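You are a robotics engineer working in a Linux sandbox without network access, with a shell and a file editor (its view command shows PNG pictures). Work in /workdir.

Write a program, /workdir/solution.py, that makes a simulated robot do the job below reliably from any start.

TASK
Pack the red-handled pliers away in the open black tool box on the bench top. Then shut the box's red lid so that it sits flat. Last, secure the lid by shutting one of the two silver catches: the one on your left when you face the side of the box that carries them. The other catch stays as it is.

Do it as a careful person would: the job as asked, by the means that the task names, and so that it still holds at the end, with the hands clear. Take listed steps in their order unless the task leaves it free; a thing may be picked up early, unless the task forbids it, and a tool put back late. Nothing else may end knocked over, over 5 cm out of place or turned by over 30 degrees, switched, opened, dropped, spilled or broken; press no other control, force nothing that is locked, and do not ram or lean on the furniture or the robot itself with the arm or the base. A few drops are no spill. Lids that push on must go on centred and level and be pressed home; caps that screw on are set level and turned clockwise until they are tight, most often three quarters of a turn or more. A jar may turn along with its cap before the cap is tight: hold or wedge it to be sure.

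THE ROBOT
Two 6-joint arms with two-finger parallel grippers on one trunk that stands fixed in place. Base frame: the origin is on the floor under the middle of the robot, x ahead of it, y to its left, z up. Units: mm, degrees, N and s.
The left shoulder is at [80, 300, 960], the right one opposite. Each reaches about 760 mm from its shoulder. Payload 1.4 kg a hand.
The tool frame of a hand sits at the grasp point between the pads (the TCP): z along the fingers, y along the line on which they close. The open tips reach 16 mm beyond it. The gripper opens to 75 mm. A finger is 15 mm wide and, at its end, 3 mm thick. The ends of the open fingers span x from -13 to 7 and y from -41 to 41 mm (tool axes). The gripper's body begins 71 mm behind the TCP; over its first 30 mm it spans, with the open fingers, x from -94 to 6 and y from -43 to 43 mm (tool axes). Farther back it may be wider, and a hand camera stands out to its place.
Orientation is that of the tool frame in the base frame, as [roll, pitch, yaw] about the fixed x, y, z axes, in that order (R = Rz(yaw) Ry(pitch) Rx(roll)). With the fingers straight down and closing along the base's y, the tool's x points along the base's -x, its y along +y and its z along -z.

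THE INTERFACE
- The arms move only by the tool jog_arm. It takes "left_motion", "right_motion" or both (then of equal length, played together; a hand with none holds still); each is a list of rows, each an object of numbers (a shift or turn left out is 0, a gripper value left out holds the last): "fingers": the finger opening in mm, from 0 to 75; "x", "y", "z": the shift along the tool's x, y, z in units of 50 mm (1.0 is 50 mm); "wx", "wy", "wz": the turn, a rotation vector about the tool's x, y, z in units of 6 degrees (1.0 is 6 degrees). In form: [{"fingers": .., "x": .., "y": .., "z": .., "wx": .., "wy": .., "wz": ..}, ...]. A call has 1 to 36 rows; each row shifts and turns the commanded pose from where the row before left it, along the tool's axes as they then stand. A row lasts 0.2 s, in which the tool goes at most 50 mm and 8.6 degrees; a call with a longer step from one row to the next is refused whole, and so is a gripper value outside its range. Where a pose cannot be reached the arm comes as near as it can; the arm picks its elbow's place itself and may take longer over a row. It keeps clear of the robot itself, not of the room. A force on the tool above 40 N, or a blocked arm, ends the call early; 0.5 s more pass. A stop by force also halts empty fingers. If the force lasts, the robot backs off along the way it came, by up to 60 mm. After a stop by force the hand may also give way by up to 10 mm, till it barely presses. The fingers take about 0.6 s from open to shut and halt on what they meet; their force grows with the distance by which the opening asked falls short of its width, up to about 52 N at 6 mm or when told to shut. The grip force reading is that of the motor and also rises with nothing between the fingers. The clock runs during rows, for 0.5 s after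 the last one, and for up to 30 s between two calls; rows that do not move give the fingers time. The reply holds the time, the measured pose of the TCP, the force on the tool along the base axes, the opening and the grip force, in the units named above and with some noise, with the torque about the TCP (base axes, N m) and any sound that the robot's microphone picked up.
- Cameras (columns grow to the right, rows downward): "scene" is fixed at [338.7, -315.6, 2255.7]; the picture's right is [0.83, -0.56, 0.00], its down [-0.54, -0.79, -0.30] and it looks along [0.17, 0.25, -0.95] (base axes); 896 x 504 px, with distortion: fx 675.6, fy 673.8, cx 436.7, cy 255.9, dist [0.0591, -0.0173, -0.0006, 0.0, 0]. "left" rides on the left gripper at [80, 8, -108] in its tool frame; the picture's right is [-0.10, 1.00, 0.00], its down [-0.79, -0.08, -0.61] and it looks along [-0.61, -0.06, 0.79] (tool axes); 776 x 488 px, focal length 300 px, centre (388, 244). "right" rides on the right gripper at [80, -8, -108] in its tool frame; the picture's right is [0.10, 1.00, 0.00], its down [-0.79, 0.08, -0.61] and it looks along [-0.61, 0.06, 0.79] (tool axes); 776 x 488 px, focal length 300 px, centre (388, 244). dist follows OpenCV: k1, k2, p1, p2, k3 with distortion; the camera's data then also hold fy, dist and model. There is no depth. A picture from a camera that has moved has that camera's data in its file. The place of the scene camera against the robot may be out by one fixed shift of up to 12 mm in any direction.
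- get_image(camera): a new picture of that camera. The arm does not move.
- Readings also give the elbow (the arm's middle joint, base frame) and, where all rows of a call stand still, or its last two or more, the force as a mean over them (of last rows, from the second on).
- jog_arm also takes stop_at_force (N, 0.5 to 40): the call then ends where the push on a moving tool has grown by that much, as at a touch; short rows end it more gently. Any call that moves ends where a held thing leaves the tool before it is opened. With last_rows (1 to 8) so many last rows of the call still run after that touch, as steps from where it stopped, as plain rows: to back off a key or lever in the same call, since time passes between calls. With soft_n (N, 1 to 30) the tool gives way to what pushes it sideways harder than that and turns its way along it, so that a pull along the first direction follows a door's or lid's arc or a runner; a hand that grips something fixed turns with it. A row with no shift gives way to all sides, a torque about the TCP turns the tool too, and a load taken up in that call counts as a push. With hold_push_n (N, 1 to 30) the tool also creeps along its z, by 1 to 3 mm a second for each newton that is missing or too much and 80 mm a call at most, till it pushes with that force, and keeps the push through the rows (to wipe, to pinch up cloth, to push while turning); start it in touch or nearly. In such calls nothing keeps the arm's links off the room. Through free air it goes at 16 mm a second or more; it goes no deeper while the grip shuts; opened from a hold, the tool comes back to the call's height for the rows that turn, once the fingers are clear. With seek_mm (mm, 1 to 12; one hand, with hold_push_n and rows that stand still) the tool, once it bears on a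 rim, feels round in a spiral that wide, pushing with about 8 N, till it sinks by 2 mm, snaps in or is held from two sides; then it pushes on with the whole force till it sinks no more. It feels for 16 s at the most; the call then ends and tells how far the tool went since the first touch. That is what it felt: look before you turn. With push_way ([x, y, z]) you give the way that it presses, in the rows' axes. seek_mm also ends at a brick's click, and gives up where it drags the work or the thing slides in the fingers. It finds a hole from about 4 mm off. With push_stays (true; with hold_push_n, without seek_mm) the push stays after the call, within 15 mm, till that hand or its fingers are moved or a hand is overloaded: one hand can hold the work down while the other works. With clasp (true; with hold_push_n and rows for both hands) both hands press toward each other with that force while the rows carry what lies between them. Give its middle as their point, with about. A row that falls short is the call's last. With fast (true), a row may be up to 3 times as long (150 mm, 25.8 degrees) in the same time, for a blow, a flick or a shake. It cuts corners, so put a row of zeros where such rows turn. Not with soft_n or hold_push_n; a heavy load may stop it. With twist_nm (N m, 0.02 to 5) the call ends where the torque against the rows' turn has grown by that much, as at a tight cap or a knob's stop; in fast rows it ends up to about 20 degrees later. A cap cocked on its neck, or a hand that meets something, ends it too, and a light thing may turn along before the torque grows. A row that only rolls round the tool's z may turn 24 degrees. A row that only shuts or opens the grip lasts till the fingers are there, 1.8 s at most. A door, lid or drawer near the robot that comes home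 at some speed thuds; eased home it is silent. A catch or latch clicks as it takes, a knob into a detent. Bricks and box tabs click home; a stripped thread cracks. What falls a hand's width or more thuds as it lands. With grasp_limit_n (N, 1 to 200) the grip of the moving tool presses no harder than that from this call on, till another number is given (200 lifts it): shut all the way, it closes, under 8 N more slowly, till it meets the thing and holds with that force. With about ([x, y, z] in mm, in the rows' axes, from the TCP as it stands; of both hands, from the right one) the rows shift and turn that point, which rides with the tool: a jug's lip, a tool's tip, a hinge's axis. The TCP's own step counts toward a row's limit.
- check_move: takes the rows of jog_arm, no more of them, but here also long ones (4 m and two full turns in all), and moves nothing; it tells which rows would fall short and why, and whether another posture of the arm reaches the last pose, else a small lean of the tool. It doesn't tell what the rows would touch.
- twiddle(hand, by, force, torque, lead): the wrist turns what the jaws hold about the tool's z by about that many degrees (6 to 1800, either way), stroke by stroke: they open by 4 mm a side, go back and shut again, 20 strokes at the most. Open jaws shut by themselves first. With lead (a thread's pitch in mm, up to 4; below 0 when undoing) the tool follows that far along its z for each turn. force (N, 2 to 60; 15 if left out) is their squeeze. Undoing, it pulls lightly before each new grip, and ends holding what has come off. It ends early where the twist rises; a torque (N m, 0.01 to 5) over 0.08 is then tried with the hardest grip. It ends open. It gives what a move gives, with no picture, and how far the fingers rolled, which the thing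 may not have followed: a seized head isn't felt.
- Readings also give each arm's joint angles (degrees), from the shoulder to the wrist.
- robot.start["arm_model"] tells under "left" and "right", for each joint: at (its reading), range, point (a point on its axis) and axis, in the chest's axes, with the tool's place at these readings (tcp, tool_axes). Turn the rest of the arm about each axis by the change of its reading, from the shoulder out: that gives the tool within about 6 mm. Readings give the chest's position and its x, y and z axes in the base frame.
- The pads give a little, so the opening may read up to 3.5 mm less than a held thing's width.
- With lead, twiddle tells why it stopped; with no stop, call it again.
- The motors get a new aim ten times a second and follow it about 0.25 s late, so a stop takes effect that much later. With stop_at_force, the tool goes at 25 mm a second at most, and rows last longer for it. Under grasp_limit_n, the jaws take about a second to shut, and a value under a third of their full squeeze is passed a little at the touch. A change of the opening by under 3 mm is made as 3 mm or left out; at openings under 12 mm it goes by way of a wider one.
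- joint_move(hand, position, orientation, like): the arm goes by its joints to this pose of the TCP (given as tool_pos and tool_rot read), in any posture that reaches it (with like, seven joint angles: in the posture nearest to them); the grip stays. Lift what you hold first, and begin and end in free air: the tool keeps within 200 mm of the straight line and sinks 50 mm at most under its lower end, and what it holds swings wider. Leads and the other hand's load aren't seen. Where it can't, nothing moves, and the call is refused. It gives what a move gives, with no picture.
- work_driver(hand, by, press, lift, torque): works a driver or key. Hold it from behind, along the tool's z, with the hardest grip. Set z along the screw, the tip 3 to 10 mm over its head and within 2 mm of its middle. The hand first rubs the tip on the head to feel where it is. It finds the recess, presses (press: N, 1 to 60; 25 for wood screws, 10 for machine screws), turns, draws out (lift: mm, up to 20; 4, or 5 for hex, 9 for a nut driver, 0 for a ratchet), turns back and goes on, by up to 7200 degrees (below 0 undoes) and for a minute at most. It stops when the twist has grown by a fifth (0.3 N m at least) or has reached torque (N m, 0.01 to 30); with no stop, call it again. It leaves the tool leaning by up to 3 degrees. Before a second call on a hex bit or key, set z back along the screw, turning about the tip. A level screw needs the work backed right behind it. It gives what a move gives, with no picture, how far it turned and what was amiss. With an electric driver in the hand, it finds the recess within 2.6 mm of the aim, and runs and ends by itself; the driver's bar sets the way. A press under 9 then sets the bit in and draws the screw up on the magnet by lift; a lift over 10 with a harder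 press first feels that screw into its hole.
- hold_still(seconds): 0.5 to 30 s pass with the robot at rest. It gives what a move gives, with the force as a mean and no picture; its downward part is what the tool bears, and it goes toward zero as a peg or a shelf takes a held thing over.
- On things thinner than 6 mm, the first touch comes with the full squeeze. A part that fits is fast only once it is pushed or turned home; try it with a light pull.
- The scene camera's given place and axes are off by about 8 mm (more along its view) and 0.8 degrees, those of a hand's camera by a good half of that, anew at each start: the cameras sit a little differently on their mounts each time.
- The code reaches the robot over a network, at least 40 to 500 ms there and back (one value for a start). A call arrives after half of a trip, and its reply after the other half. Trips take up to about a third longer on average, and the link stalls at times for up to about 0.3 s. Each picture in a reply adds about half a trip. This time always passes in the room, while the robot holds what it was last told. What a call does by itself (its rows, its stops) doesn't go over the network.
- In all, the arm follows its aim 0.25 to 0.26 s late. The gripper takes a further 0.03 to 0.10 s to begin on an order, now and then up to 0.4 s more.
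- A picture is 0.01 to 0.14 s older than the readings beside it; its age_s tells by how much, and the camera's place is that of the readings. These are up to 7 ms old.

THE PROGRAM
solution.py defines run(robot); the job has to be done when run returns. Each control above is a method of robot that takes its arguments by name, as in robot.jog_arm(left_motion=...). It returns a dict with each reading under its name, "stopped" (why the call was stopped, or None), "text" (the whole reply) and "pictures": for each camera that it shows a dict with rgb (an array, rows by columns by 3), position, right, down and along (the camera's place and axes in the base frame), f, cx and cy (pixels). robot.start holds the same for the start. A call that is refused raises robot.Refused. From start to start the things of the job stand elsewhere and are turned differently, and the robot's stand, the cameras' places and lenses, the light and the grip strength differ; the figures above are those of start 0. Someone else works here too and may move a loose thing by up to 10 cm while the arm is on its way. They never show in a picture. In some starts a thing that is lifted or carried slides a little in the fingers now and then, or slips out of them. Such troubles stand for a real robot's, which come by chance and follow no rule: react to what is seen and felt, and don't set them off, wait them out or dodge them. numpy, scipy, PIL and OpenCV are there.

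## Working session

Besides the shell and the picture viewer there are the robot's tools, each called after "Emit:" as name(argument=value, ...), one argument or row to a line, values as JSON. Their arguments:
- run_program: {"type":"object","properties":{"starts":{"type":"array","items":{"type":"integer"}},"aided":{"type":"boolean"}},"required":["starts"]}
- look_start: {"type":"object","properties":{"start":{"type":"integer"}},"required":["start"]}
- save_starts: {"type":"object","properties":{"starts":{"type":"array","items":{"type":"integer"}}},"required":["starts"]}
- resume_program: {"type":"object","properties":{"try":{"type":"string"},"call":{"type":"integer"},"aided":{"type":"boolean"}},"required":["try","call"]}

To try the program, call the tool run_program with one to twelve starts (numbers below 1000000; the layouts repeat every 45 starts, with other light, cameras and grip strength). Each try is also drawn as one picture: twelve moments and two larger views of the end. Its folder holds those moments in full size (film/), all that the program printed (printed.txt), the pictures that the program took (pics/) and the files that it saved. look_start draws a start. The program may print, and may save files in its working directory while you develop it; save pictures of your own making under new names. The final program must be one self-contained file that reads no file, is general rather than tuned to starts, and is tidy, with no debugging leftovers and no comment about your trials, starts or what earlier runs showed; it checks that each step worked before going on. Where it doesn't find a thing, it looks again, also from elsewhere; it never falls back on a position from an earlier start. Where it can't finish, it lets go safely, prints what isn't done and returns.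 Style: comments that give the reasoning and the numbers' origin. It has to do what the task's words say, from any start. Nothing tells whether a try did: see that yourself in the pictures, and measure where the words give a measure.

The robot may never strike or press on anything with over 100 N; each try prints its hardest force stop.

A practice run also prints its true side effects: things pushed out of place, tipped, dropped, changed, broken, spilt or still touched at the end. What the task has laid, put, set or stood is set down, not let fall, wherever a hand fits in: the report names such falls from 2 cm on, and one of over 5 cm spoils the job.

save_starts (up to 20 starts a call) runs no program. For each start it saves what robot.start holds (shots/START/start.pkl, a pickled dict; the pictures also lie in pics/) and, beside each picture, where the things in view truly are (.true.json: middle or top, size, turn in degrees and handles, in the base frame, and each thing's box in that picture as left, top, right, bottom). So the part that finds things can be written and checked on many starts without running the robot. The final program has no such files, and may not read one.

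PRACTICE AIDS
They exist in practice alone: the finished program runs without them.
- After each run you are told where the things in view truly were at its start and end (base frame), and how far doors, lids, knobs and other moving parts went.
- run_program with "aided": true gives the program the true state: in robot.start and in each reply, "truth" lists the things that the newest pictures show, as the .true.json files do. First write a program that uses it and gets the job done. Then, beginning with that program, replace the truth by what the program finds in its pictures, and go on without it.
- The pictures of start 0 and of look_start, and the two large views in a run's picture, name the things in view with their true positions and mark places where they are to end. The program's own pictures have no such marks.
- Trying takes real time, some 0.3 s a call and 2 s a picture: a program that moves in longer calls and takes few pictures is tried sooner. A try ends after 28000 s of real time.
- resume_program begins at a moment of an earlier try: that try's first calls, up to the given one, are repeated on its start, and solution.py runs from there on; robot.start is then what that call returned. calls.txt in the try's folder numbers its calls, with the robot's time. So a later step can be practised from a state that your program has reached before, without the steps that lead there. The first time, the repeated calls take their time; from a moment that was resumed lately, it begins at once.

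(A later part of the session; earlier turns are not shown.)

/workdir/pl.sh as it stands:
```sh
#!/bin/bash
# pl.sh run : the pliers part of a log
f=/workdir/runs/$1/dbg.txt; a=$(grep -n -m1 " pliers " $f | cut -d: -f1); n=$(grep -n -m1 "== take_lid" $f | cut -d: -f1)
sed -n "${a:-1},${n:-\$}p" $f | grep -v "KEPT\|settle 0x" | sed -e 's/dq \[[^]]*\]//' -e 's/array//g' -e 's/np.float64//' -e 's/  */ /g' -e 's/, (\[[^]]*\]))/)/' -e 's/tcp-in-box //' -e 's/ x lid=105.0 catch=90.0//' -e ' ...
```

```bash
cd /workdir && cat src/6_pliers.py
```

```text
# ---------------------------------------------------------------- picking up the pliers

# Where the pads meet the pliers: the right hand takes them with its tips on the bench, the left one in free air.
PAD = {'right': shift(-2, 0, 9), 'left': shift(-2, 0, -1)}
BEARING = np.array([0, 0, -2.5])    # N; it takes the soft arm some 20 mm farther down, if nothing is there
HANDLES, JAWS = -32.0, 49.0         # where the pliers' sides run parallel, as near to their centre of mass as may be
ENOUGH_ROOM = 12.0          # twice the error with which a hand is placed
# A grasp is (x, heading, tilt, lean): the fingers close across the pliers at x, and slant along them by tilt.
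# Between these places the pliers taper and slip out. A sideways lean gains reach, but lifts one fingertip.
GRASPS = np.array([(x, heading, tilt, lean) for x, most in ((HANDLES - 14, 4), (HANDLES + 6, 4), (JAWS, 10))
                   for heading in (0, 180) for tilt in (0, 12, 24, 32, 38, 43) for lean in (0, -most, most)], float)


def grasp(x, heading, tilt, lean=0.0, hand='right'):
    """The tool in the pliers' frame."""
    return shift(x) @ turn('x', lean) @ turn('z', heading) @ turn('y', -tilt) @ DOWN @ inverse(PAD[hand])


def grasp_opening(x, spread):
    return np.minimum(pliers_width(x, spread) + 26, OPEN)


def hover(tool):
    """The fingertips some 25 mm above anything flat, and a little drawn back, which saves reach."""
    return shift(z=26) @ tool @ shift(z=-16)


def touch_down(arms, hand, tool):
    """From just above, until the fingertips or their load bear lightly on what is under them."""
    arms.line(hand, tool, 8)
    arms.follow(hand, [arms.angles(hand)], 8, BEARING - PLIERS_WEIGHT * arms.holds(hand))


def rate_grasps(arms, pliers, spread, cost):
    """The room that each of GRASPS leaves, and its merit. One with a high cost is only a last resort."""
    x, _, tilt, lean = GRASPS.T
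    tool, spread = pliers[..., None, :, :] @ grasp(*GRASPS.T), np.asarray(spread)[..., None]
    arm, opening, blocks = arms.arm('right'), grasp_opening(x, spread), room_blocks(arms.box) + arms.box_blocks()
    rooms = [2.5 * (opening - pliers_width(x, spread)) - 25]
    for pose in (tool, hover(tool)):
        q, room = arm.reach(pose)
        balls = arm.balls(q, OPEN)
        rooms += [room, clearance(balls, blocks), 8 + clearance(balls, bench_block(14), BEYOND_FINGERS)]
    tips = least(*[arms.free_room((tool @ shift(0, side * (opening / 2 + 2), 9))[..., :3, 3]) for side in (-1, 1)])
    room = least(*rooms, 3 + np.maximum(tips, 0), np.maximum(30 - 3 * cost, 4))
    return room, np.minimum(room, 24) - 0.5 * cost - 0.08 * np.abs(tilt - 38) - 0.4 * np.abs(lean)


def still_there(arms):
    """A last close look. It refines the pliers' place; False if someone has moved them."""
    before = pliers_balls(arms.pliers, arms.spread)[0]
    found = arms.find_pliers(arms.look('right'))
    return found and length(pliers_balls(arms.pliers, arms.spread)[0] - before).max() < 22


def pick_up(arms, plan):
    arms.grip('right', grasp_opening(plan[0], arms.spread))
    arms.travel('right', hover(arms.pliers @ grasp(*plan)))
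    if not still_there(arms):
        return False
    tool = arms.pliers @ grasp(*plan)
    arms.place('right', hover(tool), 2.5)
    touch_down(arms, 'right', tool)
    if abs(arms.grip('right', 0) - pliers_width(plan[0])) < 6:
        arms.load['right'], arms.spread = inverse(grasp(*plan[:3])), 0.0
    else:
        arms.grip('right', grasp_opening(plan[0], arms.spread))
    arms.line('right', hover(tool))
    return arms.holds('right')


# ---------------------------------------------------------------- drawing the pliers within reach
# Far off, the hand can only close crosswise to the arm. Pliers that lie otherwise, or are hemmed in,
# are first swung round with the shut fingertips. A push on a handle from outside also shuts them.

# A swing is (the side of the pliers, x, 1 from outside or -1 from between the handles, the push's skew, mm).
SWINGS = np.array([(side, x, face, skew, mm) for side in (-1, 1) for x in (-77, -64, -44, -22, 8, 36, 60, 76)
                   for face in (1, -1) if face > 0 or x < -30 for skew in (0, -25, 25) for mm in (20, 40, 65, 95)])
# A posture is (veer from the arm's bearing, tilt, roll).
POSTURES = np.array([(veer, tilt, roll) for veer in (0, -25, 18, 35) for tilt in (0, 25, 40, 48, 53, 57)
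                     for roll in (0, -45, 45, -65, 65, -90, 90)], float)


def swung(pliers, swing, share):
    """The pliers after this share of a push. A thing that slides on a table turns about the point
    r^2 / d beyond its centre of mass, where d is the push's lever and r its support's radius."""
    side, x, face, skew, distance = np.moveaxis(swing, -1, 0)
    way = shift(PLIERS_CENTRE) @ turn('z', skew - 90 * side * face)
    along, lever = np.moveaxis((inverse(way) @ shift(x, side * pliers_width(x) / 2))[..., :2, 3], -1, 0)
    centre, radius = way @ shift(y=-52 ** 2 / lever), np.hypot(along, lever + 52 ** 2 / lever) * np.sign(lever)
    return pliers @ centre @ turn('z', -np.degrees(share * distance / radius)) @ inverse(centre)


def hook(pliers, spread, swing, posture, share):
    """The tool at this share of a swing; at 0 it is still clear of the pliers, whose handles are 14 mm thick."""
    (side, x, face, _, _), (veer, tilt, roll) = np.moveaxis(swing, -1, 0), np.moveaxis(posture, -1, 0)
    start, now = pliers @ shift(x), swung(pliers, swing, share)
    heading = Arm('right').bearing(start[..., :3, 3]) + veer
    # Fingers that slant across the pliers meet them before their tips do.
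    fingers = pointing(np.zeros(3), heading, tilt)[..., :3, 2]
    slant = np.maximum(side * face * (fingers * now[..., :3, 1]).sum(-1) / -fingers[..., 2], 0)
    touched = pliers_width(x, spread * ((face < 0) | (share == 0))) / 2 - 14 * (face < 0)
    aside = touched + face * (4 + 10 * slant if share else 13 + 6 * slant)
    tip = now @ shift(x, side * np.maximum(aside, -3), TIP_RADIUS - PLIERS_HEIGHT)
    return pointing(tip[..., :3, 3], heading, tilt, roll) @ inverse(TIP)


def plan_swing(arms, cost, merit_now):
    """The swing that leaves the best grasp and shoves the pliers against nothing. None if none helps."""
    arm, blocks = arms.arm('right'), room_blocks(arms.box) + arms.box_blocks()
    # A fifth more of the stroke has to be in reach: an arm that pushes outward at full stretch may vault over its tips.
    tools = [hook(arms.pliers, arms.spread, SWINGS[:, None], POSTURES, share) for share in (0, 0.5, 1, 1.2)]
    angles, reaches = arm.reach(np.stack([hover(tools[0])] + tools))
    room = reaches.min(0)
    for q in angles[:-1]:
        left = room >= 4
        balls = arm.balls(q[left], 0)
        room[left] = least(room[left], clearance(balls, blocks), 8 + clearance(balls, bench_block(16), BEYOND_FINGERS))
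    landing = arms.free_room((tools[0] @ TIP)[..., :3, 3])
    ease = 4 * np.minimum(room - 16, 0) + 3 * np.minimum(landing - 12, 0) - np.abs(POSTURES) @ (0.03, 0.05, 0.01)

    poses = np.stack([swung(arms.pliers, SWINGS, share) for share in np.linspace(0, 1, 7)])
    centres, radii = pliers_balls(poses)
    intrusion = np.maximum(0, -least((arms.free_room(centres) - radii - 3).min(-1), poses[..., 0, 3] - BENCH_EDGE - 45,
                                     clearance((centres, radii), solid_box(arms.box)) - 12))
    _, x, face, skew, distance = SWINGS.T
    merit = rate_grasps(arms, poses[-1], arms.spread * (x > 0), cost)[1].max(-1)
    gain = merit - 6 * np.sqrt(np.maximum(ENOUGH_ROOM - merit, 0)) - 0.8 * np.minimum(merit, 0)
    # A push may slide off if it is skew or near an end. One from between the handles opens them, so another follows.
    effort = 0.04 * distance + 0.4 * np.abs(skew) + 12 * (np.abs(x) > 70) + 25 * (face < 0)
    value = (gain - 3 * (intrusion.max(0) - intrusion[0]) - effort)[:, None] + ease
    value[(room < 4) | (merit < merit_now + 3)[:, None]] = -np.inf
    swing, posture = np.unravel_index(value.argmax(), value.shape)
    return (SWINGS[swing], POSTURES[posture]) if np.isfinite(value.max()) else None


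def nudge(arms, plan):
    def tool(share):
        return hook(arms.pliers, arms.spread, *plan, share)

    arms.grip('right', 0)
    arms.travel('right', hover(tool(0)))
    arms.settle('right', hover(tool(0)), 3)
    touch_down(arms, 'right', tool(0))
    level = shift(z=(arms.tool('right') - tool(0))[2, 3].clip(-6, 6))
    stroke = np.stack([level @ tool(share) for share in np.linspace(0.1, 1, 10)])
    drag = 1.8 * unit((stroke[-1] - stroke[0])[:3, 3])      # N; the friction would keep the soft arm 15 mm behind
    arms.follow('right', arms.arm('right').joints(stroke), 8, drag + BEARING)
    arms.follow('right', [arms.angles('right')], 8)
    arms.line('right', hover(arms.tool('right')))
    after = swung(arms.pliers, plan[0], 1)
    yaw = np.degrees(np.arctan2(after[1, 0], after[0, 0]))
    arms.belief = arms.belief.reset(PLIERS, (*after[:2, 3], yaw), (15, 15, 10))


# ---------------------------------------------------------------- laying the pliers down

def box_floor(arms):
    return arms.box @ shift(z=BOX_FLOOR)


def laying_room(arms, reach, balls, spot):
    """The room of an arm whose fingers alone may come down to the level of a spot."""
    return least(reach + 2, clearance(balls, room_blocks(arms.box) + arms.box_blocks()),
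                 12 + clearance(balls, bench_block(spot[2, 3] - BENCH), BEYOND_FINGERS))


def plan_lay(arms, hand, load, spot):
    """Joint angles at which this hand has the pliers lying near a spot, and the room that they leave."""
    arm, level = arms.arm(hand), spot[2, 3]
    opening = grasp_opening(inverse(load)[0, 3], 0) - 8

    def lowered(plan):
        x, y, veer, tilt, roll = np.moveaxis(plan, -1, 0)
        place = (spot @ shift(x, y))[..., :3, 3]
        tool = pointing(place, arm.bearing(place) + veer, tilt, roll)
        tips = carry(tool, [(0, side * (opening / 2 - 7), 11) for side in (-1, 1)]), TIP_RADIUS
        lowest = least(*[(centres[..., 2] - radii).min(-1) for centres, radii in (pliers_balls(tool @ load), tips)])
        return shift(z=level - lowest) @ tool

    def rate(plan):
        tool = lowered(plan)
        q, reach = arm.reach(tool)
        room = np.minimum(laying_room(arms, reach, arm.balls(q, opening, load), spot), 24)
        # One end may touch first. Their middle then has this far to sink; 20 mm would count as a fall.
        sink = (tool @ load @ shift(PLIERS_CENTRE))[..., 2, 3] - level - PLIERS_HEIGHT
        return room - 0.2 * sink - 2 * np.maximum(sink - 16, 0)

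    plan, room = maximise(rate, (-70, -50, -35, 30, -60), (30, 50, 35, 62, 60), 250, 12)
    return arm.joints(lowered(plan)), room


def turned(hand, load, rotation):
    """The pliers' pose in the tool's frame, after they have turned so between the pads."""
    return PAD[hand] @ rotation @ inverse(PAD[hand]) @ load


def see_swing(arms, hand):
    """Whether the pliers have swung round in the fingers, and if so their new pose there, from that hand's own camera.

    It sees them end-on as long as they sit as they were taken, but broadside when they hang."""
    view, load = arms.picture(hand, [hand]), arms.load[hand]
    camera = arms.camera(hand, arms.belief.x)

    def match(angle):
        def place(d):       # the pads leave them free to turn and to slide lengthwise, and little else
            rotation = turn('x', 4 * d[..., 4]) @ turn('z', 4 * d[..., 5]) @ turn('y', angle + 9 * d[..., 0])
            slide = shift(14 * d[..., 1], 1.5 * d[..., 2], 3 * d[..., 3])
            return inverse(camera) @ turned(hand, load, rotation) @ slide

        return Match(view, pliers_outline, place, lambda d, points: points, 6, 3, [])

    best = max((match(side * angle) for angle in range(20, 121, 20) for side in (-1, 1)), key=lambda m: m.quality)
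    seen = camera @ best.place(best.d)
    if best.quality < 4 + 2 * match(0).quality or length(difference(load, seen)) < 10:     # mm and degrees together
        return False
    arms.load[hand] = seen
    return True


def plan_landing(arms, hand, spot):
    """A path of joint angles from the pliers' first touch until they lie near a spot, and the room that it leaves.

    Pliers that hang are stood on their low end, and the hand then goes round that end till they lie flat."""
    arm, load = arms.arm(hand), arms.load[hand]
    bottom, room = plan_lay(arms, hand, load, spot)
    plans, shares = [(bottom[None], room)], np.linspace(1, 0.15, 6)
    end = shift(80 * np.sign(PLIERS_CENTRE - inverse(load)[0, 3]))
    x, _, z = (load @ end - load)[:3, 3]
    slant = np.degrees(np.arctan2(z, -x)) % 360     # 45 with that end ahead of the hand, 220 with it under the camera
    for swing in (slant - 45, slant - 220) if 55 < slant < 200 and room < ENOUGH_ROOM else ():
        flat = turned(hand, load, turn('y', -swing))
        bottom, room = plan_lay(arms, hand, flat, spot)
        last, loads = arm.tool(bottom) @ flat, turned(hand, flat, turn('y', swing * shares))
        rest = np.r_[(last @ end)[:2, 3], spot[2, 3] + PLIERS_HEIGHT]

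        def arc(plan):          # the hand may pitch meanwhile, and the end may skid out by so many mm
            tools = arm.tool(bottom) @ turn('y', plan[..., :1] * shares)
            place = rest - (plan[..., 1:] * shares)[..., None] * unit((last @ end - last)[:3, 3])
            return shift(*np.moveaxis(place - (tools @ loads @ end)[..., :3, 3], -1, 0)) @ tools

        def rate(plan):
            q, reach = arm.reach(arc(plan))
            rooms = laying_room(arms, reach, arm.balls(q, arms.opening(hand), loads), spot)
            steep = np.sign(swing) * (swing + plan[:, 0])
            return least(rooms.min(-1), room, 16, 2 * steep, 2 * (88 - steep)) - steep * (0.12 + 0.0005 * plan[:, 1])

        plan, merit = maximise(rate, (-50, 0), (50, 80), 60)
        plans.append((np.vstack([arm.joints(arc(plan)), bottom]), merit))
    return max(plans, key=lambda plan: plan[1])


def plan_descent(arms, hand, bottom):
    """A path of joint angles from high above the box's rim down toward the angles bottom."""
    blocks, t = room_blocks(arms.box) + arms.box_blocks(), np.linspace(1, 0.06, 11)[:, None]
    wanted = np.minimum(clearance(arms.balls(hand, bottom), blocks) - 2 + 25 * t[:, 0], 28)

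    def score(top):
        q = bottom + t * (top[:, None] - bottom)
        balls = arms.balls(hand, q)
        rising = clearance(balls, bench_block(BOX_FLOOR)) + 5 - 110 * t[:, 0]
        on_the_way = least(clearance(balls, blocks) - wanted, rising, arms.over_bench(hand, q) - 25).min(-1)
        above = least(clearance(arms.balls(hand, top), solid_box(arms.box)) - 30,
                      joint_room(top) - 25, 2 * (top[:, 2] - 32))
        step = difference(arms.arm(hand).tool(bottom), arms.arm(hand).tool(top))
        effort = 0.03 * length(step[:, :3]) + 0.15 * length(step[:, 3:])
        return least(on_the_way, above, 0) + 0.2 * np.minimum(arms.over_box(hand, top) - 10, 0) - effort

    top, _ = maximise(score, bottom - (15, 60, 15, 60, 25, 25), bottom + (15, 0, 50, 30, 25, 25), 150, 12)
    return bottom + t * (top - bottom)


def lay_down(arms, hand, spot):
    """Set the pliers down near a spot, unless a look shows that this has to be planned anew.

    False if the hand was held up on its way down and does not see why."""
    landing = plan_landing(arms, hand, spot)[0]
    descent = plan_descent(arms, hand, landing[0])
    box, tools = arms.box, arms.arm(hand).tool(np.vstack([descent, landing]))
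    arms.travel(hand, tools[0], 25)
    if not arms.holds(hand) or see_swing(arms, hand) or not arms.box_stayed(hand):
        return True
    tools = arms.box @ inverse(box) @ tools
    path, opening = arms.arm(hand).joints(tools), min(arms.opening(hand) + 18, OPEN)
    arms.place(hand, tools[0], 4)
    for stage in np.array_split(np.arange(1, len(path) - 1), len(path) // 2 - 1):
        if stage[0] == len(descent):        # hanging pliers now stand on one end, and have to turn between the pads
            arms.grip(hand, 0, 15)
        arms.follow(hand, path[stage], 12)
        if not arms.holds(hand) or arms.distance(hand, tools[stage[-1]]) > 45:      # something bears it with 5 N
            break
    if arms.holds(hand) and arms.distance(hand, tools[-1]) < 70:
        touch_down(arms, hand, tools[-1])
        # In a slack grip the pliers turn and sink till they lie flat, however they have slid on the way.
        arms.grip(hand, 0, 2)
        arms.line(hand, tools[-1], 8, BEARING / 2 - PLIERS_WEIGHT)
        if arms.distance(hand, tools[-1]) < 25:
            arms.load[hand] = None
            arms.grip(hand, opening)
    if arms.holds(hand):
        arms.grip(hand, 0)
    reached = min(length(path - arms.angles(hand)).argmin(), len(path) - 2)
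    arms.follow(hand, path[reached::-1], 12)
    return not arms.holds(hand) or see_swing(arms, hand)


def put_back(arms, hand):
    """To start over or to give up: onto the bench in front of the catches, which both arms reach."""
    for _ in range(4):
        lay_down(arms, hand, shift(620, arms.box[1, 3] - 270, BENCH))
        if not arms.holds(hand):
            return
    raise Trouble('the hand does not get down far enough to let go')


# ---------------------------------------------------------------- from hand to hand
# The pliers lie within the right arm's reach only, but often only the left arm reaches the box's floor.

def plan_handover(arms, load):
    """For pliers that sit so in the right hand: the room that a hand-over leaves, there and in the box;
    the right tool's pose; the face of the pliers that the left hand comes from, and its grasp."""
    left, right, held = arms.arm('left'), arms.arm('right'), inverse(load)
    blocks, plans = bench_block(20) + room_blocks(arms.box) + arms.box_blocks() + solid_box(arms.box), []
    for face in (0, 180):       # the hands meet in a V on the same face, or side by side on opposite faces
        heading = face + 180 * (held[0, 0] < 2 * held[0, 2])
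        taking = grasp(JAWS + 6 if held[0, 3] < 0 else HANDLES, heading, 40, hand='left')   # its pads span more of them

        def score(q):
            giver = right.tool(q)
            taker, rooms = giver @ load @ turn('x', face) @ taking, [(giver @ load)[:, 0, 3] - BENCH_EDGE - 25]
            for giver_back, taker_back in ((0, 70), (0, 0), (60, 0)):
                right_q, right_room = right.reach(giver @ shift(z=-giver_back))
                left_q, left_room = left.reach(taker @ shift(z=-taker_back))
                balls = right.balls(right_q, OPEN, load if taker_back else None), left.balls(left_q, OPEN)
                rooms += [gap(*balls), least(right_room, left_room, *[clearance(arm, blocks) for arm in balls]) - 10]
            # Best is low over the bare bench, 80 mm beyond the catches: what falls there can be picked up again.
            nearest = pliers_balls(inverse(arms.box) @ giver @ load)[0][..., 1].max(-1)
            return least(*rooms, 30) - 0.02 * (giver[:, 2, 3] - 1050) - 0.06 * np.maximum(nearest + 258, 0)

        q, room = maximise(score, (-60, -10, 30, -80, 10, -110), (10, 80, 140, 80, 170, 110), 120, 12)
        in_box = plan_lay(arms, 'left', inverse(taking), box_floor(arms))[1]
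        plans.append((min(room - 4, in_box), right.tool(q), face, taking))
    return max(plans, key=lambda plan: plan[0] - plan[2] / 90)


def see_load(arms, *slacks):
    """The left camera measures how the pliers sit in the right hand, allowing for a slide by any of these slacks."""
    view, q, load = arms.picture('left', ['left']), arms.read_angles('right'), arms.load['right']
    tries = [arms.match_pliers(view, arms.belief, lambda x: tool_pose('right', q, x) @ load, slack, 0.0)
             for slack in slacks]
    match, belief = first_of_the_best(tries)
    if match.found < 40 or match.share < 0.5:       # the fingers hide part of them
        return False
    arms.belief = belief
    arms.load['right'] = inverse(arms.tool('right')) @ view.pose_for(belief.x) @ match.place(match.d)
    return True


def hand_over(arms, giver, face, taking):
    """Pass the pliers to the left hand, which first has a look square at that face of them."""
    def pliers():
        return arms.tool('right') @ arms.load['right'] @ turn('x', face)

    arms.grip('left', OPEN)
    arms.travel('right', giver, 25)
    for eye in ((taking[0, 3], 0, 220), (1.6 * taking[0, 3], 0, 240), (taking[0, 3], 0, 200)):
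        if arms.holds('right'):
            arms.face('left', *carry(pliers(), [(0, 0, 0), eye]))
        if not arms.holds('right') or see_swing(arms, 'right'):
            arms.park('left')
            return
        if not see_load(arms, (3, 4), (8, 6), (14, 6)):
            continue
        if arms.arm('left').reach(pliers() @ taking)[1] < -5:
            break
        arms.travel('left', pliers() @ taking @ shift(z=-70))
        if not arms.holds('right'):
            return
        see_load(arms, (3, 4))      # seen from the posture of the grasp, the left arm's own error drops out
        tool = pliers() @ taking
        arms.place('left', tool @ shift(z=-35), 3)
        arms.line('left', tool, 8)
        if abs(arms.grip('left', 0) - pliers_width(taking[0, 3])) < 6:
            arms.load = {'left': inverse(taking), 'right': None}
            for hand in SIDE:       # the weight passes from one soft arm to the other
                arms.follow(hand, [arms.angles(hand)], 8)
            arms.grip('right', OPEN)
            arms.line('right', arms.tool('right') @ shift(z=-60))
            arms.park('right')
            return
        arms.grip('left', OPEN)
        arms.line('left', tool @ shift(z=-70))
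    arms.park('left')
    put_back(arms, 'right')     # they sit badly in that hand, so it takes them afresh


# ---------------------------------------------------------------- packing the pliers

def see_on_bench(arms):
    """Find the pliers with the right camera: where they were, where the scene camera has them, or anywhere in reach."""
    def look_at(place):
        eye = (shift(*place) @ turn('z', Arm('right').bearing(place)) @ shift(-130, 0, 240))[:3, 3]
        return arms.find_pliers(arms.view_from('right', place, eye))

    arms.park('left')
    if arms.pliers_known and look_at(arms.pliers[:3, 3]):
        return True
    if arms.find_pliers(arms.survey()) and look_at(arms.pliers[:3, 3]):
        return True
    return any(look_at(np.array([660, y, BENCH])) and look_at(arms.pliers[:3, 3]) for y in (-500, -300, -100))


def see_in_box(arms, hand):
    for eye in ((-200, -20, 360), (-120, -60, 400)):
        if arms.find_pliers(arms.view_from(hand, *carry(arms.box, [(-20, 0, 0), eye])), inside=True):
            return True
    return arms.find_pliers(arms.survey(), inside=True)


def rate_lays(arms):
    """How much room each of GRASPS would leave in the box, whichever hand then lays the pliers there."""
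    rooms, plenty = np.zeros(len(GRASPS)), ENOUGH_ROOM + 4
    for x, heading in np.unique(GRASPS[:, :2], axis=0):
        by_left = plan_handover(arms, inverse(grasp(x, heading, 38)))[0]
        for tilt in np.unique(GRASPS[:, 2]):
            load = inverse(grasp(x, heading, tilt))
            by_right = by_left if by_left > plenty else plan_lay(arms, 'right', load, box_floor(arms))[1]
            rooms[(GRASPS[:, :3] == (x, heading, tilt)).all(1)] = min(max(by_left, by_right), plenty)
    return rooms


def take_pliers(arms, cost):
    """Get the pliers into the right hand, by a grasp of low cost. False if they are nowhere on the bench."""
    failures = np.zeros(len(GRASPS))
    for _ in range(12):
        if not see_on_bench(arms):
            return False
        room, merit = rate_grasps(arms, arms.pliers, arms.spread, cost + 2.5 * failures)
        swing = plan_swing(arms, cost, merit.max()) if room.max() < ENOUGH_ROOM else None
        if swing:
            nudge(arms, swing)
            failures[:] = 0
        elif room.max() < 3:
            raise Trouble('the pliers lie where the hand cannot get at them')
        elif pick_up(arms, GRASPS[merit.argmax()]):
            return True
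        else:
            failures += (GRASPS[:, :2] == GRASPS[merit.argmax(), :2]).all(1)
    raise Trouble('the hand gets no hold on the pliers')


def pack_pliers(arms):
    rooms = rate_lays(arms)
    # Where no fresh grasp would do clearly better, the hand may brush a wall: 10 mm is 2 N to the soft arm.
    needed = np.clip(rooms.max() - 6, -10, 0)
    for _ in range(12):
        if not any(map(arms.holds, SIDE)) and not take_pliers(arms, rooms.max() - rooms):
            if see_in_box(arms, 'right'):       # they may have slipped out right over it
                return
            raise Trouble('the pliers were not found')
        hand = next(filter(arms.holds, SIDE))
        room, left_room = plan_landing(arms, hand, box_floor(arms))[1], -np.inf
        if hand == 'right' and room < ENOUGH_ROOM:
            left_room, *handover = plan_handover(arms, arms.load[hand])
        if left_room > max(room + 2, needed):
            hand_over(arms, *handover)
        elif room < needed or not lay_down(arms, hand, box_floor(arms)):
            put_back(arms, hand)
        elif not arms.holds(hand) and see_in_box(arms, hand):
            return
    raise Trouble('the pliers did not get into the box')
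```

```bash
cd /workdir && ./pl.sh 066_start166 200 | head -80
```

```text
 #22 pliers True (76, 92) tries 8 [ 577.4 -302.1 142. ] 1 [([588, -278, 868], 142)]
 #23 t=67 r to [ 512.4 -264.1 992.2] err [-0.5 -0.5 -0.6] F [-4.7, -1.6, -1.5] w 75.1 
 #24 look right False (0, 0) tries 1 box [700.4 111.5 32.6] moved [0. 0. 0.] [-0.1 -0.1 -0.1 -2.8 1.1 1.2] [-17.8 -1.2 -0.1]
 #24 pliers True (71, 92) tries 9 [ 571.6 -294.7 141.6] 0 [([588, -278, 868], 142)]
== pick_up #24 [-46. 180. 38. 0.]
 #25 grip right ((75),) {} -> 75.1 0.0
 #26 t=76 r to [ 594.4 -312.7 912.5] err [-0.4 0.1 2.2] F [-5.9, -1.2, -0.4] w 75.1 
 #27 look right False (0, 0) tries 1 box [697.8 108.6 32.4] moved [0. 0. 0.] [-0.3 -0.1 -0. -2.7 1.1 1.3] [-22.2 -2.2 -0. ]
 #27 pliers True (61, 76) tries 1 [ 574.2 -292.5 141.6] 0 [([588, -278, 868], 142)]
 #28 t=78 r to [ 596.9 -310.6 912.5] err [-1.8 -0.1 0.9] F [-7.1, -2.1, -1.6] w 75.1 
 #29 t=80 r to [ 604.6 -316.7 873.9] err [-0.6 1.3 4.1] F [-2.4, 1.2, 1.5] w 75.1 
 #30 t=82 r to [ 604. -315.4 878. ] err [-0.5 0.5 -0.3] F [1, 0.9, 5] w 75.1 ('push', [0, 0, -2])
 #31 grip right (0,) {} -> 54.1 59.9
 #32 t=86 r to [ 596.9 -310.6 912.5] err [ 0. 0.1 -6.6] F [0.7, -0.7, -4.6] w 54.1 
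 #33 truth pliers@[582, -274, 895]/142.0/2 ol box@[702, 121, 921]/33.0/0
 plan_landing right -0.6 points 1 steep 14 tilt [58, 58]
== lay_down #33 right 
 plan_landing right -0.6 points 1 steep 14 tilt [58, 58]
 #34 t=95 r to [ 602.2 105.3 1117.6] err [-1.7 -0.1 2.3] F [-5.7, -3.7, -3.9] w 54.1 
 #35 see_swing right False best 9 64 as is 26 69 moved [ 0. 0. 0. -0. -0. 0.]
 #36 look right False (0, 25) tries 1 box [697.7 108.5 32.4] moved [0. 0. 0.] [-0.3 -0.1 -0.1 -2.7 1.2 1.2] [-22.4 -2.2 0.6]
 #37 look scene True (127, 145) tries 1 box [697.6 108.3 32.4] moved [-0.1 -0.5 0. ]
 #38 t=99 r to [ 602.1 105.2 1117.6] err [-1. -0.6 2.3] F [-6.4, -5.1, -3.6] w 54.1 
 #39 t=101 r to [ 612.7 106.1 1078.1] err [-1.3 -0.6 4.6] F [-7.1, -5, -4.3] w 54.1 
 #40 t=103 r to [ 620.6 105.1 1037.9] err [-0. 1. 4.5] F [-14.6, -10.6, -6.3] w 54.1 
 #41 t=105 r to [625.8 102.3 997.4] err [0.5 0.8 9. ] F [-1, 0.4, -1.9] w 54.1 
 #42 t=107 r to [628.2 97.7 956.9] err [0.2 1.6 7.8] F [-4.8, -1.2, -1.8] w 54.1 
 #43 t=109 r to [627.7 91.3 916.5] err [ 1.1 4.2 11.1] F [2.6, 2.7, -0.5] w 54.1 
 #44 t=111 r to [627. 88.9 903.7] err [ 4.3 4.7 15.7] F [-7, -4.7, -0.6] w 54.1 
 #45 t=114 r to [631.3 93.6 919.4] err [-1.2 -0.3 -7.7] F [1, 0, 1.5] w 54.1 ('push', [0, 0, -4])
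 #46 grip right (0, 2) {} -> 54.7 6.2
 #47 t=116 r to [627. 88.9 903.7] err [2.9 3.8 2. ] F [4.9, 3.2, 2.1] w 54.7 ('push', [0, 0, -3])
 #48 grip right (72.1,) {} -> 59.5 0.1
 #49 ['right'] STOP/TEXT stopped in row 23 (right hand): the arm was blocked (hand on something outside); the commanded pose is now the measured one []
 #49 t=129 r to [ 602.1 105.2 1117.6] err [ -8.5 -20.2 -201.9] F [-10.6, -6.8, -7.9] w 60.2 
 #50 truth pliers@[592, 61, 881]/-103.0/3 ol box@[669, 110, 928]/31.0/2
 #51 fix_aim right True
 #52 t=134 r to [ 492.1 -5.5 1128.3] err [ 4.5 -5.9 -62.1] F [3.6, 2.2, -12.6] w 60.2 
 #53 fix_aim right True
 #54 t=137 r to [ 492.1 -5.5 1128.3] err [ 0. -6.4 -59.1] F [9.8, 8.7, -7.3] w 60.9 
 #55 fix_aim right True
 #56 t=139 r to [ 492.1 -5.5 1128.3] err [ -0.6 -6. -60.1] F [1.2, 0.9, -12.9] w 61.2 
TROUBLE pack_pliers the right arm was stopped on its way
 #57 t=141 r to [ 491.5 -11.4 1068.3] err [0.1 0.1 0.2] F [2.3, 1.4, -12.1] w 61.5 
 #58 t=143 r to [ 463.3 -14.1 1109.5] err [ -4.6 -3.9 -22.7] F [5.4, 3.2, -13.2] w 61.9 
 #59 fix_aim right True
 #60 t=150 r to [ 270. -340. 1010.] err [ 67.5 -11. 29.9] F [3.8, 0.4, 4.1] w 62.9 
 #61 fix_aim right True
 #62 ['right'] STOP/TEXT stopped in row 7 (right hand): the arm was blocked (hand on something outside); the commanded pose is now the measured one []
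 #62 t=153 r to [ 270. -340. 1010.] err [ 71.7 -12.9 29.5] F [-1.3, 0.8, -1.9] w 63.2 
TROUBLE stand_clear the right arm was stopped on its way
 #63 fix_aim right True
 #64 ['right'] STOP/TEXT stopped in row 7 (right hand): the arm was blocked (hand on something outside); the commanded pose is now the measured one []
 #64 t=157 r to [ 270. -340. 1010.] err [ 73. -14. 27.6] F [-2.1, 0.4, -3] w 63.6 
TROUBLE survey the right arm was stopped on its way
 #65 fix_aim right True
 #66 t=169 r to [ 505.8 -244.9 991.8] err [ 2.8 -35.6 22.3] F [-3.4, -4.4, -3.3] w 64.9 
 #67 fix_aim right True
 #68 t=171 r to [ 505.8 -244.9 991.8] err [ 2.6 -33.1 20.2] F [-0.5, -2.1, -3.8] w 64.9 
 #69 fix_aim right True
 #70 t=174 r to [ 505.8 -244.9 991.8] err [ 3.7 -34. 20.3] F [1.9, -1.1, -2] w 65.3 
TROUBLE pack_pliers the right arm was stopped on its way
 #71 t=176 r to [ 509.5 -278.9 1012.1] err [ 0. -0.2 -0.1] F [1.4, -0.4, -2.9] w 65.3 
 #72 t=178 r to [ 485.6 -253.7 1048.1] err [ 7.1 0.9 -14.8] F [-3, -6.4, -12.4] w 65.6 
 #73 fix_aim right True
 #74 t=183 r to [ 270. -340. 1010.] err [68.9 -8.4 25.5] F [4, 2.3, -0.1] w 66.3 
 #75 fix_aim right True
 #76 ['right'] STOP/TEXT stopped in row 7 (right hand): the arm was blocked (hand on something outside); the commanded pose is now the measured one []
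 #76 t=186 r to [ 270. -340. 1010.] err [74.7 -8.8 24.8] F [-2.8, 0.6, -2.7] w 66.6 
TROUBLE stand_clear the right arm was stopped on its way
 #77 fix_aim right True
 #78 ['right'] STOP/TEXT stopped in row 7 (right hand): the arm was blocked (hand on something outside); the commanded pose is now the measured one []
 #78 t=190 r to [ 270. -340. 1010.] err [77. -9.3 22.8] F [-1.8, -0.4, -3.9] w 66.6 
TROUBLE survey the right arm was stopped on its way
 #79 fix_aim right True
 #80 t=203 r to [ 505.8 -244.9 991.8] err [ 3.7 -31.9 18.5] F [-2.4, -2.9, -3.6] w 67.7 
 #81 fix_aim right True
 #82 t=205 r to [ 505.8 -244.9 991.8] err [ 3.8 -30.5 16.3] F [-0.7, 0.2, -3.2] w 67.7 
 #83 fix_aim right True
 #84 t=208 r to [ 505.8 -244.9 991.8] err [ 5.1 -30.7 16.5] F [-0.1, -1.3, -5] w 67.7 
```

```bash
cd /workdir && ls runs/066_start166 runs/066_start166/film runs/066_start166/pics | head -80; ./pl.sh 066_start31 200 | sed -n '20,60p'; ./pl.sh 066_start121 200 | sed -n '/lay_down/,$p' | head -40; ./pl.sh 066_start76 200 | sed -n '/lay_down/,$p' | head -40
```

```text
runs/066_start166:
calls.txt
dbg.txt
film
film.png
pics
printed.txt
solution.py
state_24.pkl
state_33.pkl
v001_scene.jpg
v004_scene.jpg
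v008_left.jpg
v010_left.jpg
v012_left.jpg
v016_right.jpg
v018_right.jpg
v020_right.jpg
v022_pliers.jpg
v022_scene.jpg
v024_pliers.jpg
v024_right.jpg
v027_pliers.jpg
v027_right.jpg
v033_snap_scene.jpg
v035_swing.jpg
v036_right.jpg
v037_scene.jpg
v050_snap_scene.jpg
v093_scene.jpg
v095_pliers.jpg
v095_right.jpg
v097_pliers.jpg
v097_scene.jpg
v099_pliers.jpg
v099_right.jpg
v101_pliers.jpg
v101_right.jpg
v103_pliers.jpg
v103_right.jpg
v105_pliers.jpg
v105_right.jpg
v107_pliers.jpg
v107_right.jpg
v109_pliers.jpg
v109_scene.jpg
v110_scene.jpg

runs/066_start166/film:
00_0s.png
01_6s.png
02_38s.png
03_61s.png
04_86s.png
05_103s.png
06_129s.png
07_153s.png
08_199s.png
09_222s.png
10_278s.png
11_287s.png

runs/066_start166/pics:
000_left.json
000_left.png
000_right.json
000_right.png
000_scene.json
000_scene.png
001_scene.json
001_scene.png
005_scene.json
005_scene.png
010_left.json
010_left.png
012_left.json
012_left.png
015_left.json
015_left.png
021_right.json
 #44 t=130 r to [ 605.1 131.4 1117.6] err [-2.2 -3. 6.7] F [-3.3, -3.2, -3.2] w 54 
 #45 see_swing right False best 11 61 as is 21 70 moved [ 0. 0. 0. -0. -0. 0.]
 #46 look right False (16, 24) tries 1 box [707.3 125.4 33. ] moved [0. 0. 0.] [ 0.5 0. -0.2 -2.8 0.7 0.7] [-5.4 0.1 1.1]
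 #47 look scene True (111, 169) tries 1 box [707.1 125.4 33. ] moved [ 0.1 -0.2 0. ]
 #48 t=134 r to [ 604.9 131.4 1117.6] err [-2.5 -2.5 3.2] F [-6, -4.1, -3.3] w 54 
 #51 settle 3x err [ 0.7 -0.4 -3.8]
 #52 t=142 r to [ 615.5 130.1 1077.8] err [ 0.3 -0.1 2.9] F [-10.7, -7.3, -5] w 54 
 #53 t=144 r to [ 624. 127.2 1037.6] err [0.1 0.2 4.8] F [-5.8, -2.9, -2.8] w 54 
 #54 t=147 r to [630.2 122.7 997.2] err [0.8 1.3 1.2] F [-1.9, -0.5, -1.2] w 54 
 #55 t=149 r to [634.2 116.6 956.7] err [ 0.1 1.1 -0.4] F [-2.9, -1.2, -2.2] w 54 
 #56 t=151 r to [635.9 109.1 916.5] err [ 4.8 2.4 14.1] F [5.5, 3.7, -0.2] w 54 
 #57 t=153 r to [636. 106.3 903.7] err [ 8.7 0.8 11.8] F [-5.8, -3.8, -1.1] w 54 
 #58 t=156 r to [644.6 107.2 915.5] err [ 1.6 -1.5 -8.1] F [-9.5, -5.8, 0.3] w 54 ('push', [0, 0, -4])
 #59 ['right'] STOP/TEXT None ['the right wrist leant on something, up to 9 N']
 #59 grip right (0, 2) {} -> 54.7 6.7
 #60 ['right'] STOP/TEXT None ['the right wrist leant on something, up to 10 N']
 #60 t=159 r to [636. 106.3 903.7] err [ 4.1 -0.7 -0.9] F [-0.3, -0.4, -0.8] w 54.7 ('push', [0, 0, -3])
 #61 grip right (72,) {} -> 58.3 0.0
 #62 ['right'] STOP/TEXT stopped in row 23 (right hand): the force on the tool passed its limit at 40 N (the readings are from after the stop); the commanded pose is now the measured one []
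 #62 t=171 r to [ 604.9 131.4 1117.6] err [ 4.9 -29.3 -200.6] F [-4.2, -2.5, -5.3] w 58.8 
 #63 truth pliers@[597, 66, 884]/-104.0/3 ol box@[673, 118, 930]/32.0/2
 #64 fix_aim right True
 #65 t=178 r to [ 539.6 9.9 1086.7] err [ 11.9 -11.4 -47. ] F [9.5, 5.7, -5] w 58.8 
 #66 fix_aim right True
 #67 t=181 r to [ 539.6 9.9 1086.7] err [ 3.4 -13.4 -40. ] F [8.1, 5, -1.9] w 59 
 #68 fix_aim right True
 #69 t=184 r to [ 539.6 9.9 1086.7] err [ 4.5 -11.3 -41.3] F [-2, -2.6, -12.9] w 59.3 
TROUBLE pack_pliers the right arm was stopped on its way
 #70 t=186 r to [ 544.1 -1.4 1045.4] err [ 0. 0. -0.1] F [-2.9, -4.4, -13.7] w 59.3 
 #71 t=188 r to [ 514.6 -7.6 1085.3] err [ 4. -2.2 -26.6] F [8.3, 5.3, -12.9] w 59.5 
 #72 fix_aim right True
 #73 ['right'] STOP/TEXT None ['the right forearm leant on something, up to 9 N']
 #73 t=195 r to [ 270. -340. 1010.] err [-0. 3.5 -0.7] F [3.1, 1.1, -0.1] w 59 
 #74 look scene False (57, 174) tries 8 box [707.1 125.4 33. ] moved [0. 0. 0.]
 #75 t=209 r to [ 522.6 -242.1 996.5] err [-14.6 -21.4 -5.7] F [-4.2, -5.4, -1.8] w 58.8 
 #76 fix_aim right True
 #77 t=212 r to [ 522.6 -242.1 996.5] err [-16.4 -22.5 -5.3] F [-5.3, -5.7, -3.6] w 58.8 
 #78 fix_aim right True
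 #79 t=215 r to [ 522.6 -242.1 996.5] err [-17.3 -21.4 -5.6] F [-6.9, -7.8, -4.1] w 58.8 
TROUBLE pack_pliers the right arm was stopped on its way
 #80 t=216 r to [ 505.3 -263.5 991. ] err [0. 0. 0.] F [-7.2, -6.4, -3.6] w 58.8 
== lay_down #42 right 
 plan_landing right -3.8 points 1 steep 14 tilt [59, 59]
 #43 t=132 r to [ 619.3 109.3 1117.9] err [-1.7 -0.8 4.7] F [-5.4, -3.8, -3.1] w 54 
 #44 see_swing right False best 15 60 as is 19 62 moved [ 0. 0. 0. -0. -0. 0.]
 #45 look right False (0, 26) tries 1 box [707.8 124.8 32.8] moved [0. 0. 0.] [ 0.4 0.3 0. -3.6 1. 1. ] [-11.1 2. 0.1]
 #46 look scene True (114, 169) tries 1 box [707.7 124.7 32.8] moved [ 0.1 -0.2 0. ]
 #47 t=136 r to [ 619.2 109.3 1117.9] err [-0.9 -1. 5.7] F [-3.9, -2.7, -2.5] w 54 
 #48 settle 1x err [-0.5 -0.7 3.1]
 #49 t=140 r to [ 629.7 112.4 1078.4] err [-1.9 0.8 -1. ] F [0.8, 0.5, -1] w 54 
 #50 t=142 r to [ 637.3 113.3 1038.3] err [-2. 1.1 -1.4] F [-5.2, -1.9, -2.9] w 54 
 #51 t=144 r to [641.7 112. 997.6] err [-1.5 0.8 0.3] F [-7.5, -4.3, -3.1] w 54 
 #52 t=146 r to [643. 108.5 956.9] err [-1.9 1.8 0.6] F [-5.3, -3.1, -2.5] w 54 
 #53 t=148 r to [641.1 103. 916.5] err [2.5 3.7 5.9] F [8.8, 5.2, 1] w 54 
 #54 t=150 r to [639.8 100.8 903.7] err [3.7 4.4 4.3] F [-8.8, -5.6, -2.9] w 54 
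 #55 t=153 r to [643.5 105.2 908. ] err [ 0.9 -0.3 -4.1] F [-6.5, -3, 2.8] w 54 ('push', [0, 0, -4])
 #56 grip right (0, 2) {} -> 54 6.6
 #57 ['right'] STOP/TEXT None ['the right wrist leant on something, up to 11 N']
 #57 t=157 r to [639.8 100.8 903.7] err [3.2 2.5 2.4] F [3.5, 2.7, 1.6] w 55.1 ('push', [0, 0, -3])
 #58 ['right'] STOP/TEXT None ['the right wrist leant on something, up to 4 N']
 #58 grip right (72,) {} -> 61 0.1
 #59 ['right'] STOP/TEXT stopped in row 23 (right hand): the arm was blocked (hand on something outside); the commanded pose is now the measured one []
 #59 t=169 r to [ 619.2 109.3 1117.9] err [ -14.3 -17.2 -210. ] F [-11.9, -7.4, -7.7] w 61.8 
 #60 truth pliers@[595, 52, 880]/-106.0/4 ol box@[666, 108, 928]/30.0/3
 #61 fix_aim right True
 #62 ['right'] STOP/TEXT stopped in row 16 (right hand): the force on the tool passed its limit at 76 N (the readings are from after the stop); the commanded pose is now the measured one ['the right f
 #62 t=175 r to [ 560. -32.6 1074.3] err [ 77.8 -29.6 -5. ] F [2.4, 1.2, 2.4] w 62.9 
TROUBLE pack_pliers the right arm was stopped on its way
 #63 ['right'] STOP/TEXT None ['the right forearm leant on something, up to 6 N']
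 #63 t=176 r to [ 637.8 -62.2 1069.2] err [-0.1 0.1 -0.1] F [5.2, 1.8, 2.1] w 63.3 
 #64 ['right'] STOP/TEXT None ['the right forearm leant on something, up to 7 N']
 #64 t=179 r to [ 601.3 -88.1 1091.4] err [ 8.8 6.4 -21.9] F [9.9, 4, -3.8] w 63.3 
 #65 fix_aim right True
 #66 ['right'] STOP/TEXT stopped in row 16 (right hand): the arm was blocked (forearm on something outside); the commanded pose is now the measured one ['the right forearm leant on something, up to 8 
 #66 t=184 r to [ 270. -340. 1010.] err [ 73.3 -17.2 24.8] F [-0.9, 0.9, -4.6] w 64.4 
TROUBLE stand_clear the right arm was stopped on its way
 #67 fix_aim right True
 #68 ['right'] STOP/TEXT None ['the right forearm leant on something, up to 4 N']
 #68 t=187 r to [ 270. -340. 1010.] err [38.5 -4.5 0.3] F [2.4, -1.5, -5.9] w 61 
 #69 fix_aim right False
 #70 ['right'] STOP/TEXT None ['the right forearm leant on something, up to 15 N', 'heard: thud, thud']
== lay_down #39 right 
 plan_landing right -0.5 points 1 steep 14 tilt [60, 60]
 #40 t=111 r to [ 634.5 120.5 1117.7] err [-1.8 -2.5 1.8] F [-4.9, -4, -3] w 54.1 
 #41 see_swing right False best 17 63 as is 15 66 moved [ 0. 0. 0. -0. -0. 0.]
 #42 look right False (14, 27) tries 1 box [707.1 122.7 33.3] moved [0. 0. 0.] [ 0.3 -0.1 -0. -2.5 0.6 0.5] [-5.2 0.6 0.7]
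 #43 look scene True (137, 176) tries 1 box [707.2 122.8 33.3] moved [-0. 0. 0.]
 #44 t=115 r to [ 634.5 120.5 1117.7] err [-0.6 -2. 1.1] F [-12.9, -10.2, -6.8] w 54.1 
 #45 t=117 r to [ 642.2 120.7 1077.2] err [-1.6 0.6 5.4] F [-0.9, -0.1, -1.3] w 54.1 
 #46 t=118 r to [ 647.5 119. 1036.6] err [-1.7 0.6 5.6] F [-2.9, -1.4, -2.7] w 54.1 
 #47 t=121 r to [650.4 115.5 996. ] err [-0.8 0.3 5.3] F [5.5, 4.9, -0.1] w 54.1 
 #48 t=123 r to [650.8 110.4 955.7] err [-1.1 0.8 4.9] F [-10.3, -5.9, -3.1] w 54.1 
 #49 t=125 r to [648.7 103.6 916. ] err [ 2.1 4.6 16.2] F [1.1, 1, -0.3] w 54.1 
 #50 t=127 r to [647.5 101.2 903.5] err [3.5 2. 3.6] F [-7.1, -4.3, -3.8] w 54.1 
 #51 ['right'] STOP/TEXT None ['the right wrist leant on something, up to 5 N']
 #51 t=130 r to [650.9 103.2 907.1] err [ 2.2 0.7 -0.4] F [-0.5, 0.4, 2.1] w 53.9 ('push', [0, 0, -4])
 #52 ['right'] STOP/TEXT None ['the right wrist leant on something, up to 9 N']
 #52 grip right (0, 2) {} -> 54.8 6.0
 #53 ['right'] STOP/TEXT None ['the right wrist leant on something, up to 8 N']
 #53 t=133 r to [647.5 101.2 903.5] err [-0.1 1.3 -2.3] F [-1.9, -1.6, -0.9] w 54.8 ('push', [0, 0, -3])
 #54 grip right (72.1,) {} -> 69.1 0.0
 #55 ['right'] STOP/TEXT stopped in row 20 (right hand): the force on the tool passed its limit at 40 N (the readings are from after the stop); the commanded pose is now the measured one []
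 #55 t=140 r to [ 634.5 120.5 1117.7] err [ -8.8 -15.1 -216.1] F [-3.9, -2.8, -3.9] w 70.8 
 #56 truth pliers@[605, 75, 872]/-112.0/1 ol box@[676, 122, 921]/28.0/0
 #57 fix_aim right True
 #58 t=145 r to [ 524.2 1.1 1106.9] err [-0.4 0.3 -0.9] F [2.9, 2.4, 0.8] w 71.7 
 #59 look right True (46, 80) tries 15 box [700.5 72.7 40.4] moved [34. 59.8 -0.8] [ 0.2 -0.1 -0. -2.1 0.8 0.4] [-8.1 -1.3 0.3]
 #59 pliers True (71, 92) tries 16 [639. 32.5 253.9] 0 [([624, 42, 872], -105)]
 #60 t=154 r to [ 270. -340. 1010.] err [-0.1 1. -0.1] F [1.9, 0.4, 2.2] w 71.7 
 #61 fix_aim left True
 #62 t=162 l to [ 415.5 -60.5 1096. ] err [-0.2 0.3 0.5] F [-1, 1.5, -0.4] w 75 
 #63 look left True (81, 91) tries 1 box [692.9 94.1 36. ] moved [-11.1 -53.2 -1.2] [ 0.6 -0.1 -0. -1.2 1.3 -2.2] [ 2.1 -3.5 0. ]
 #64 fit_lid True 105 [(38, 105), (43, 104), (44, 101), (77, 91)] [692.8 94.4 36. ]
== take_lid #64
```

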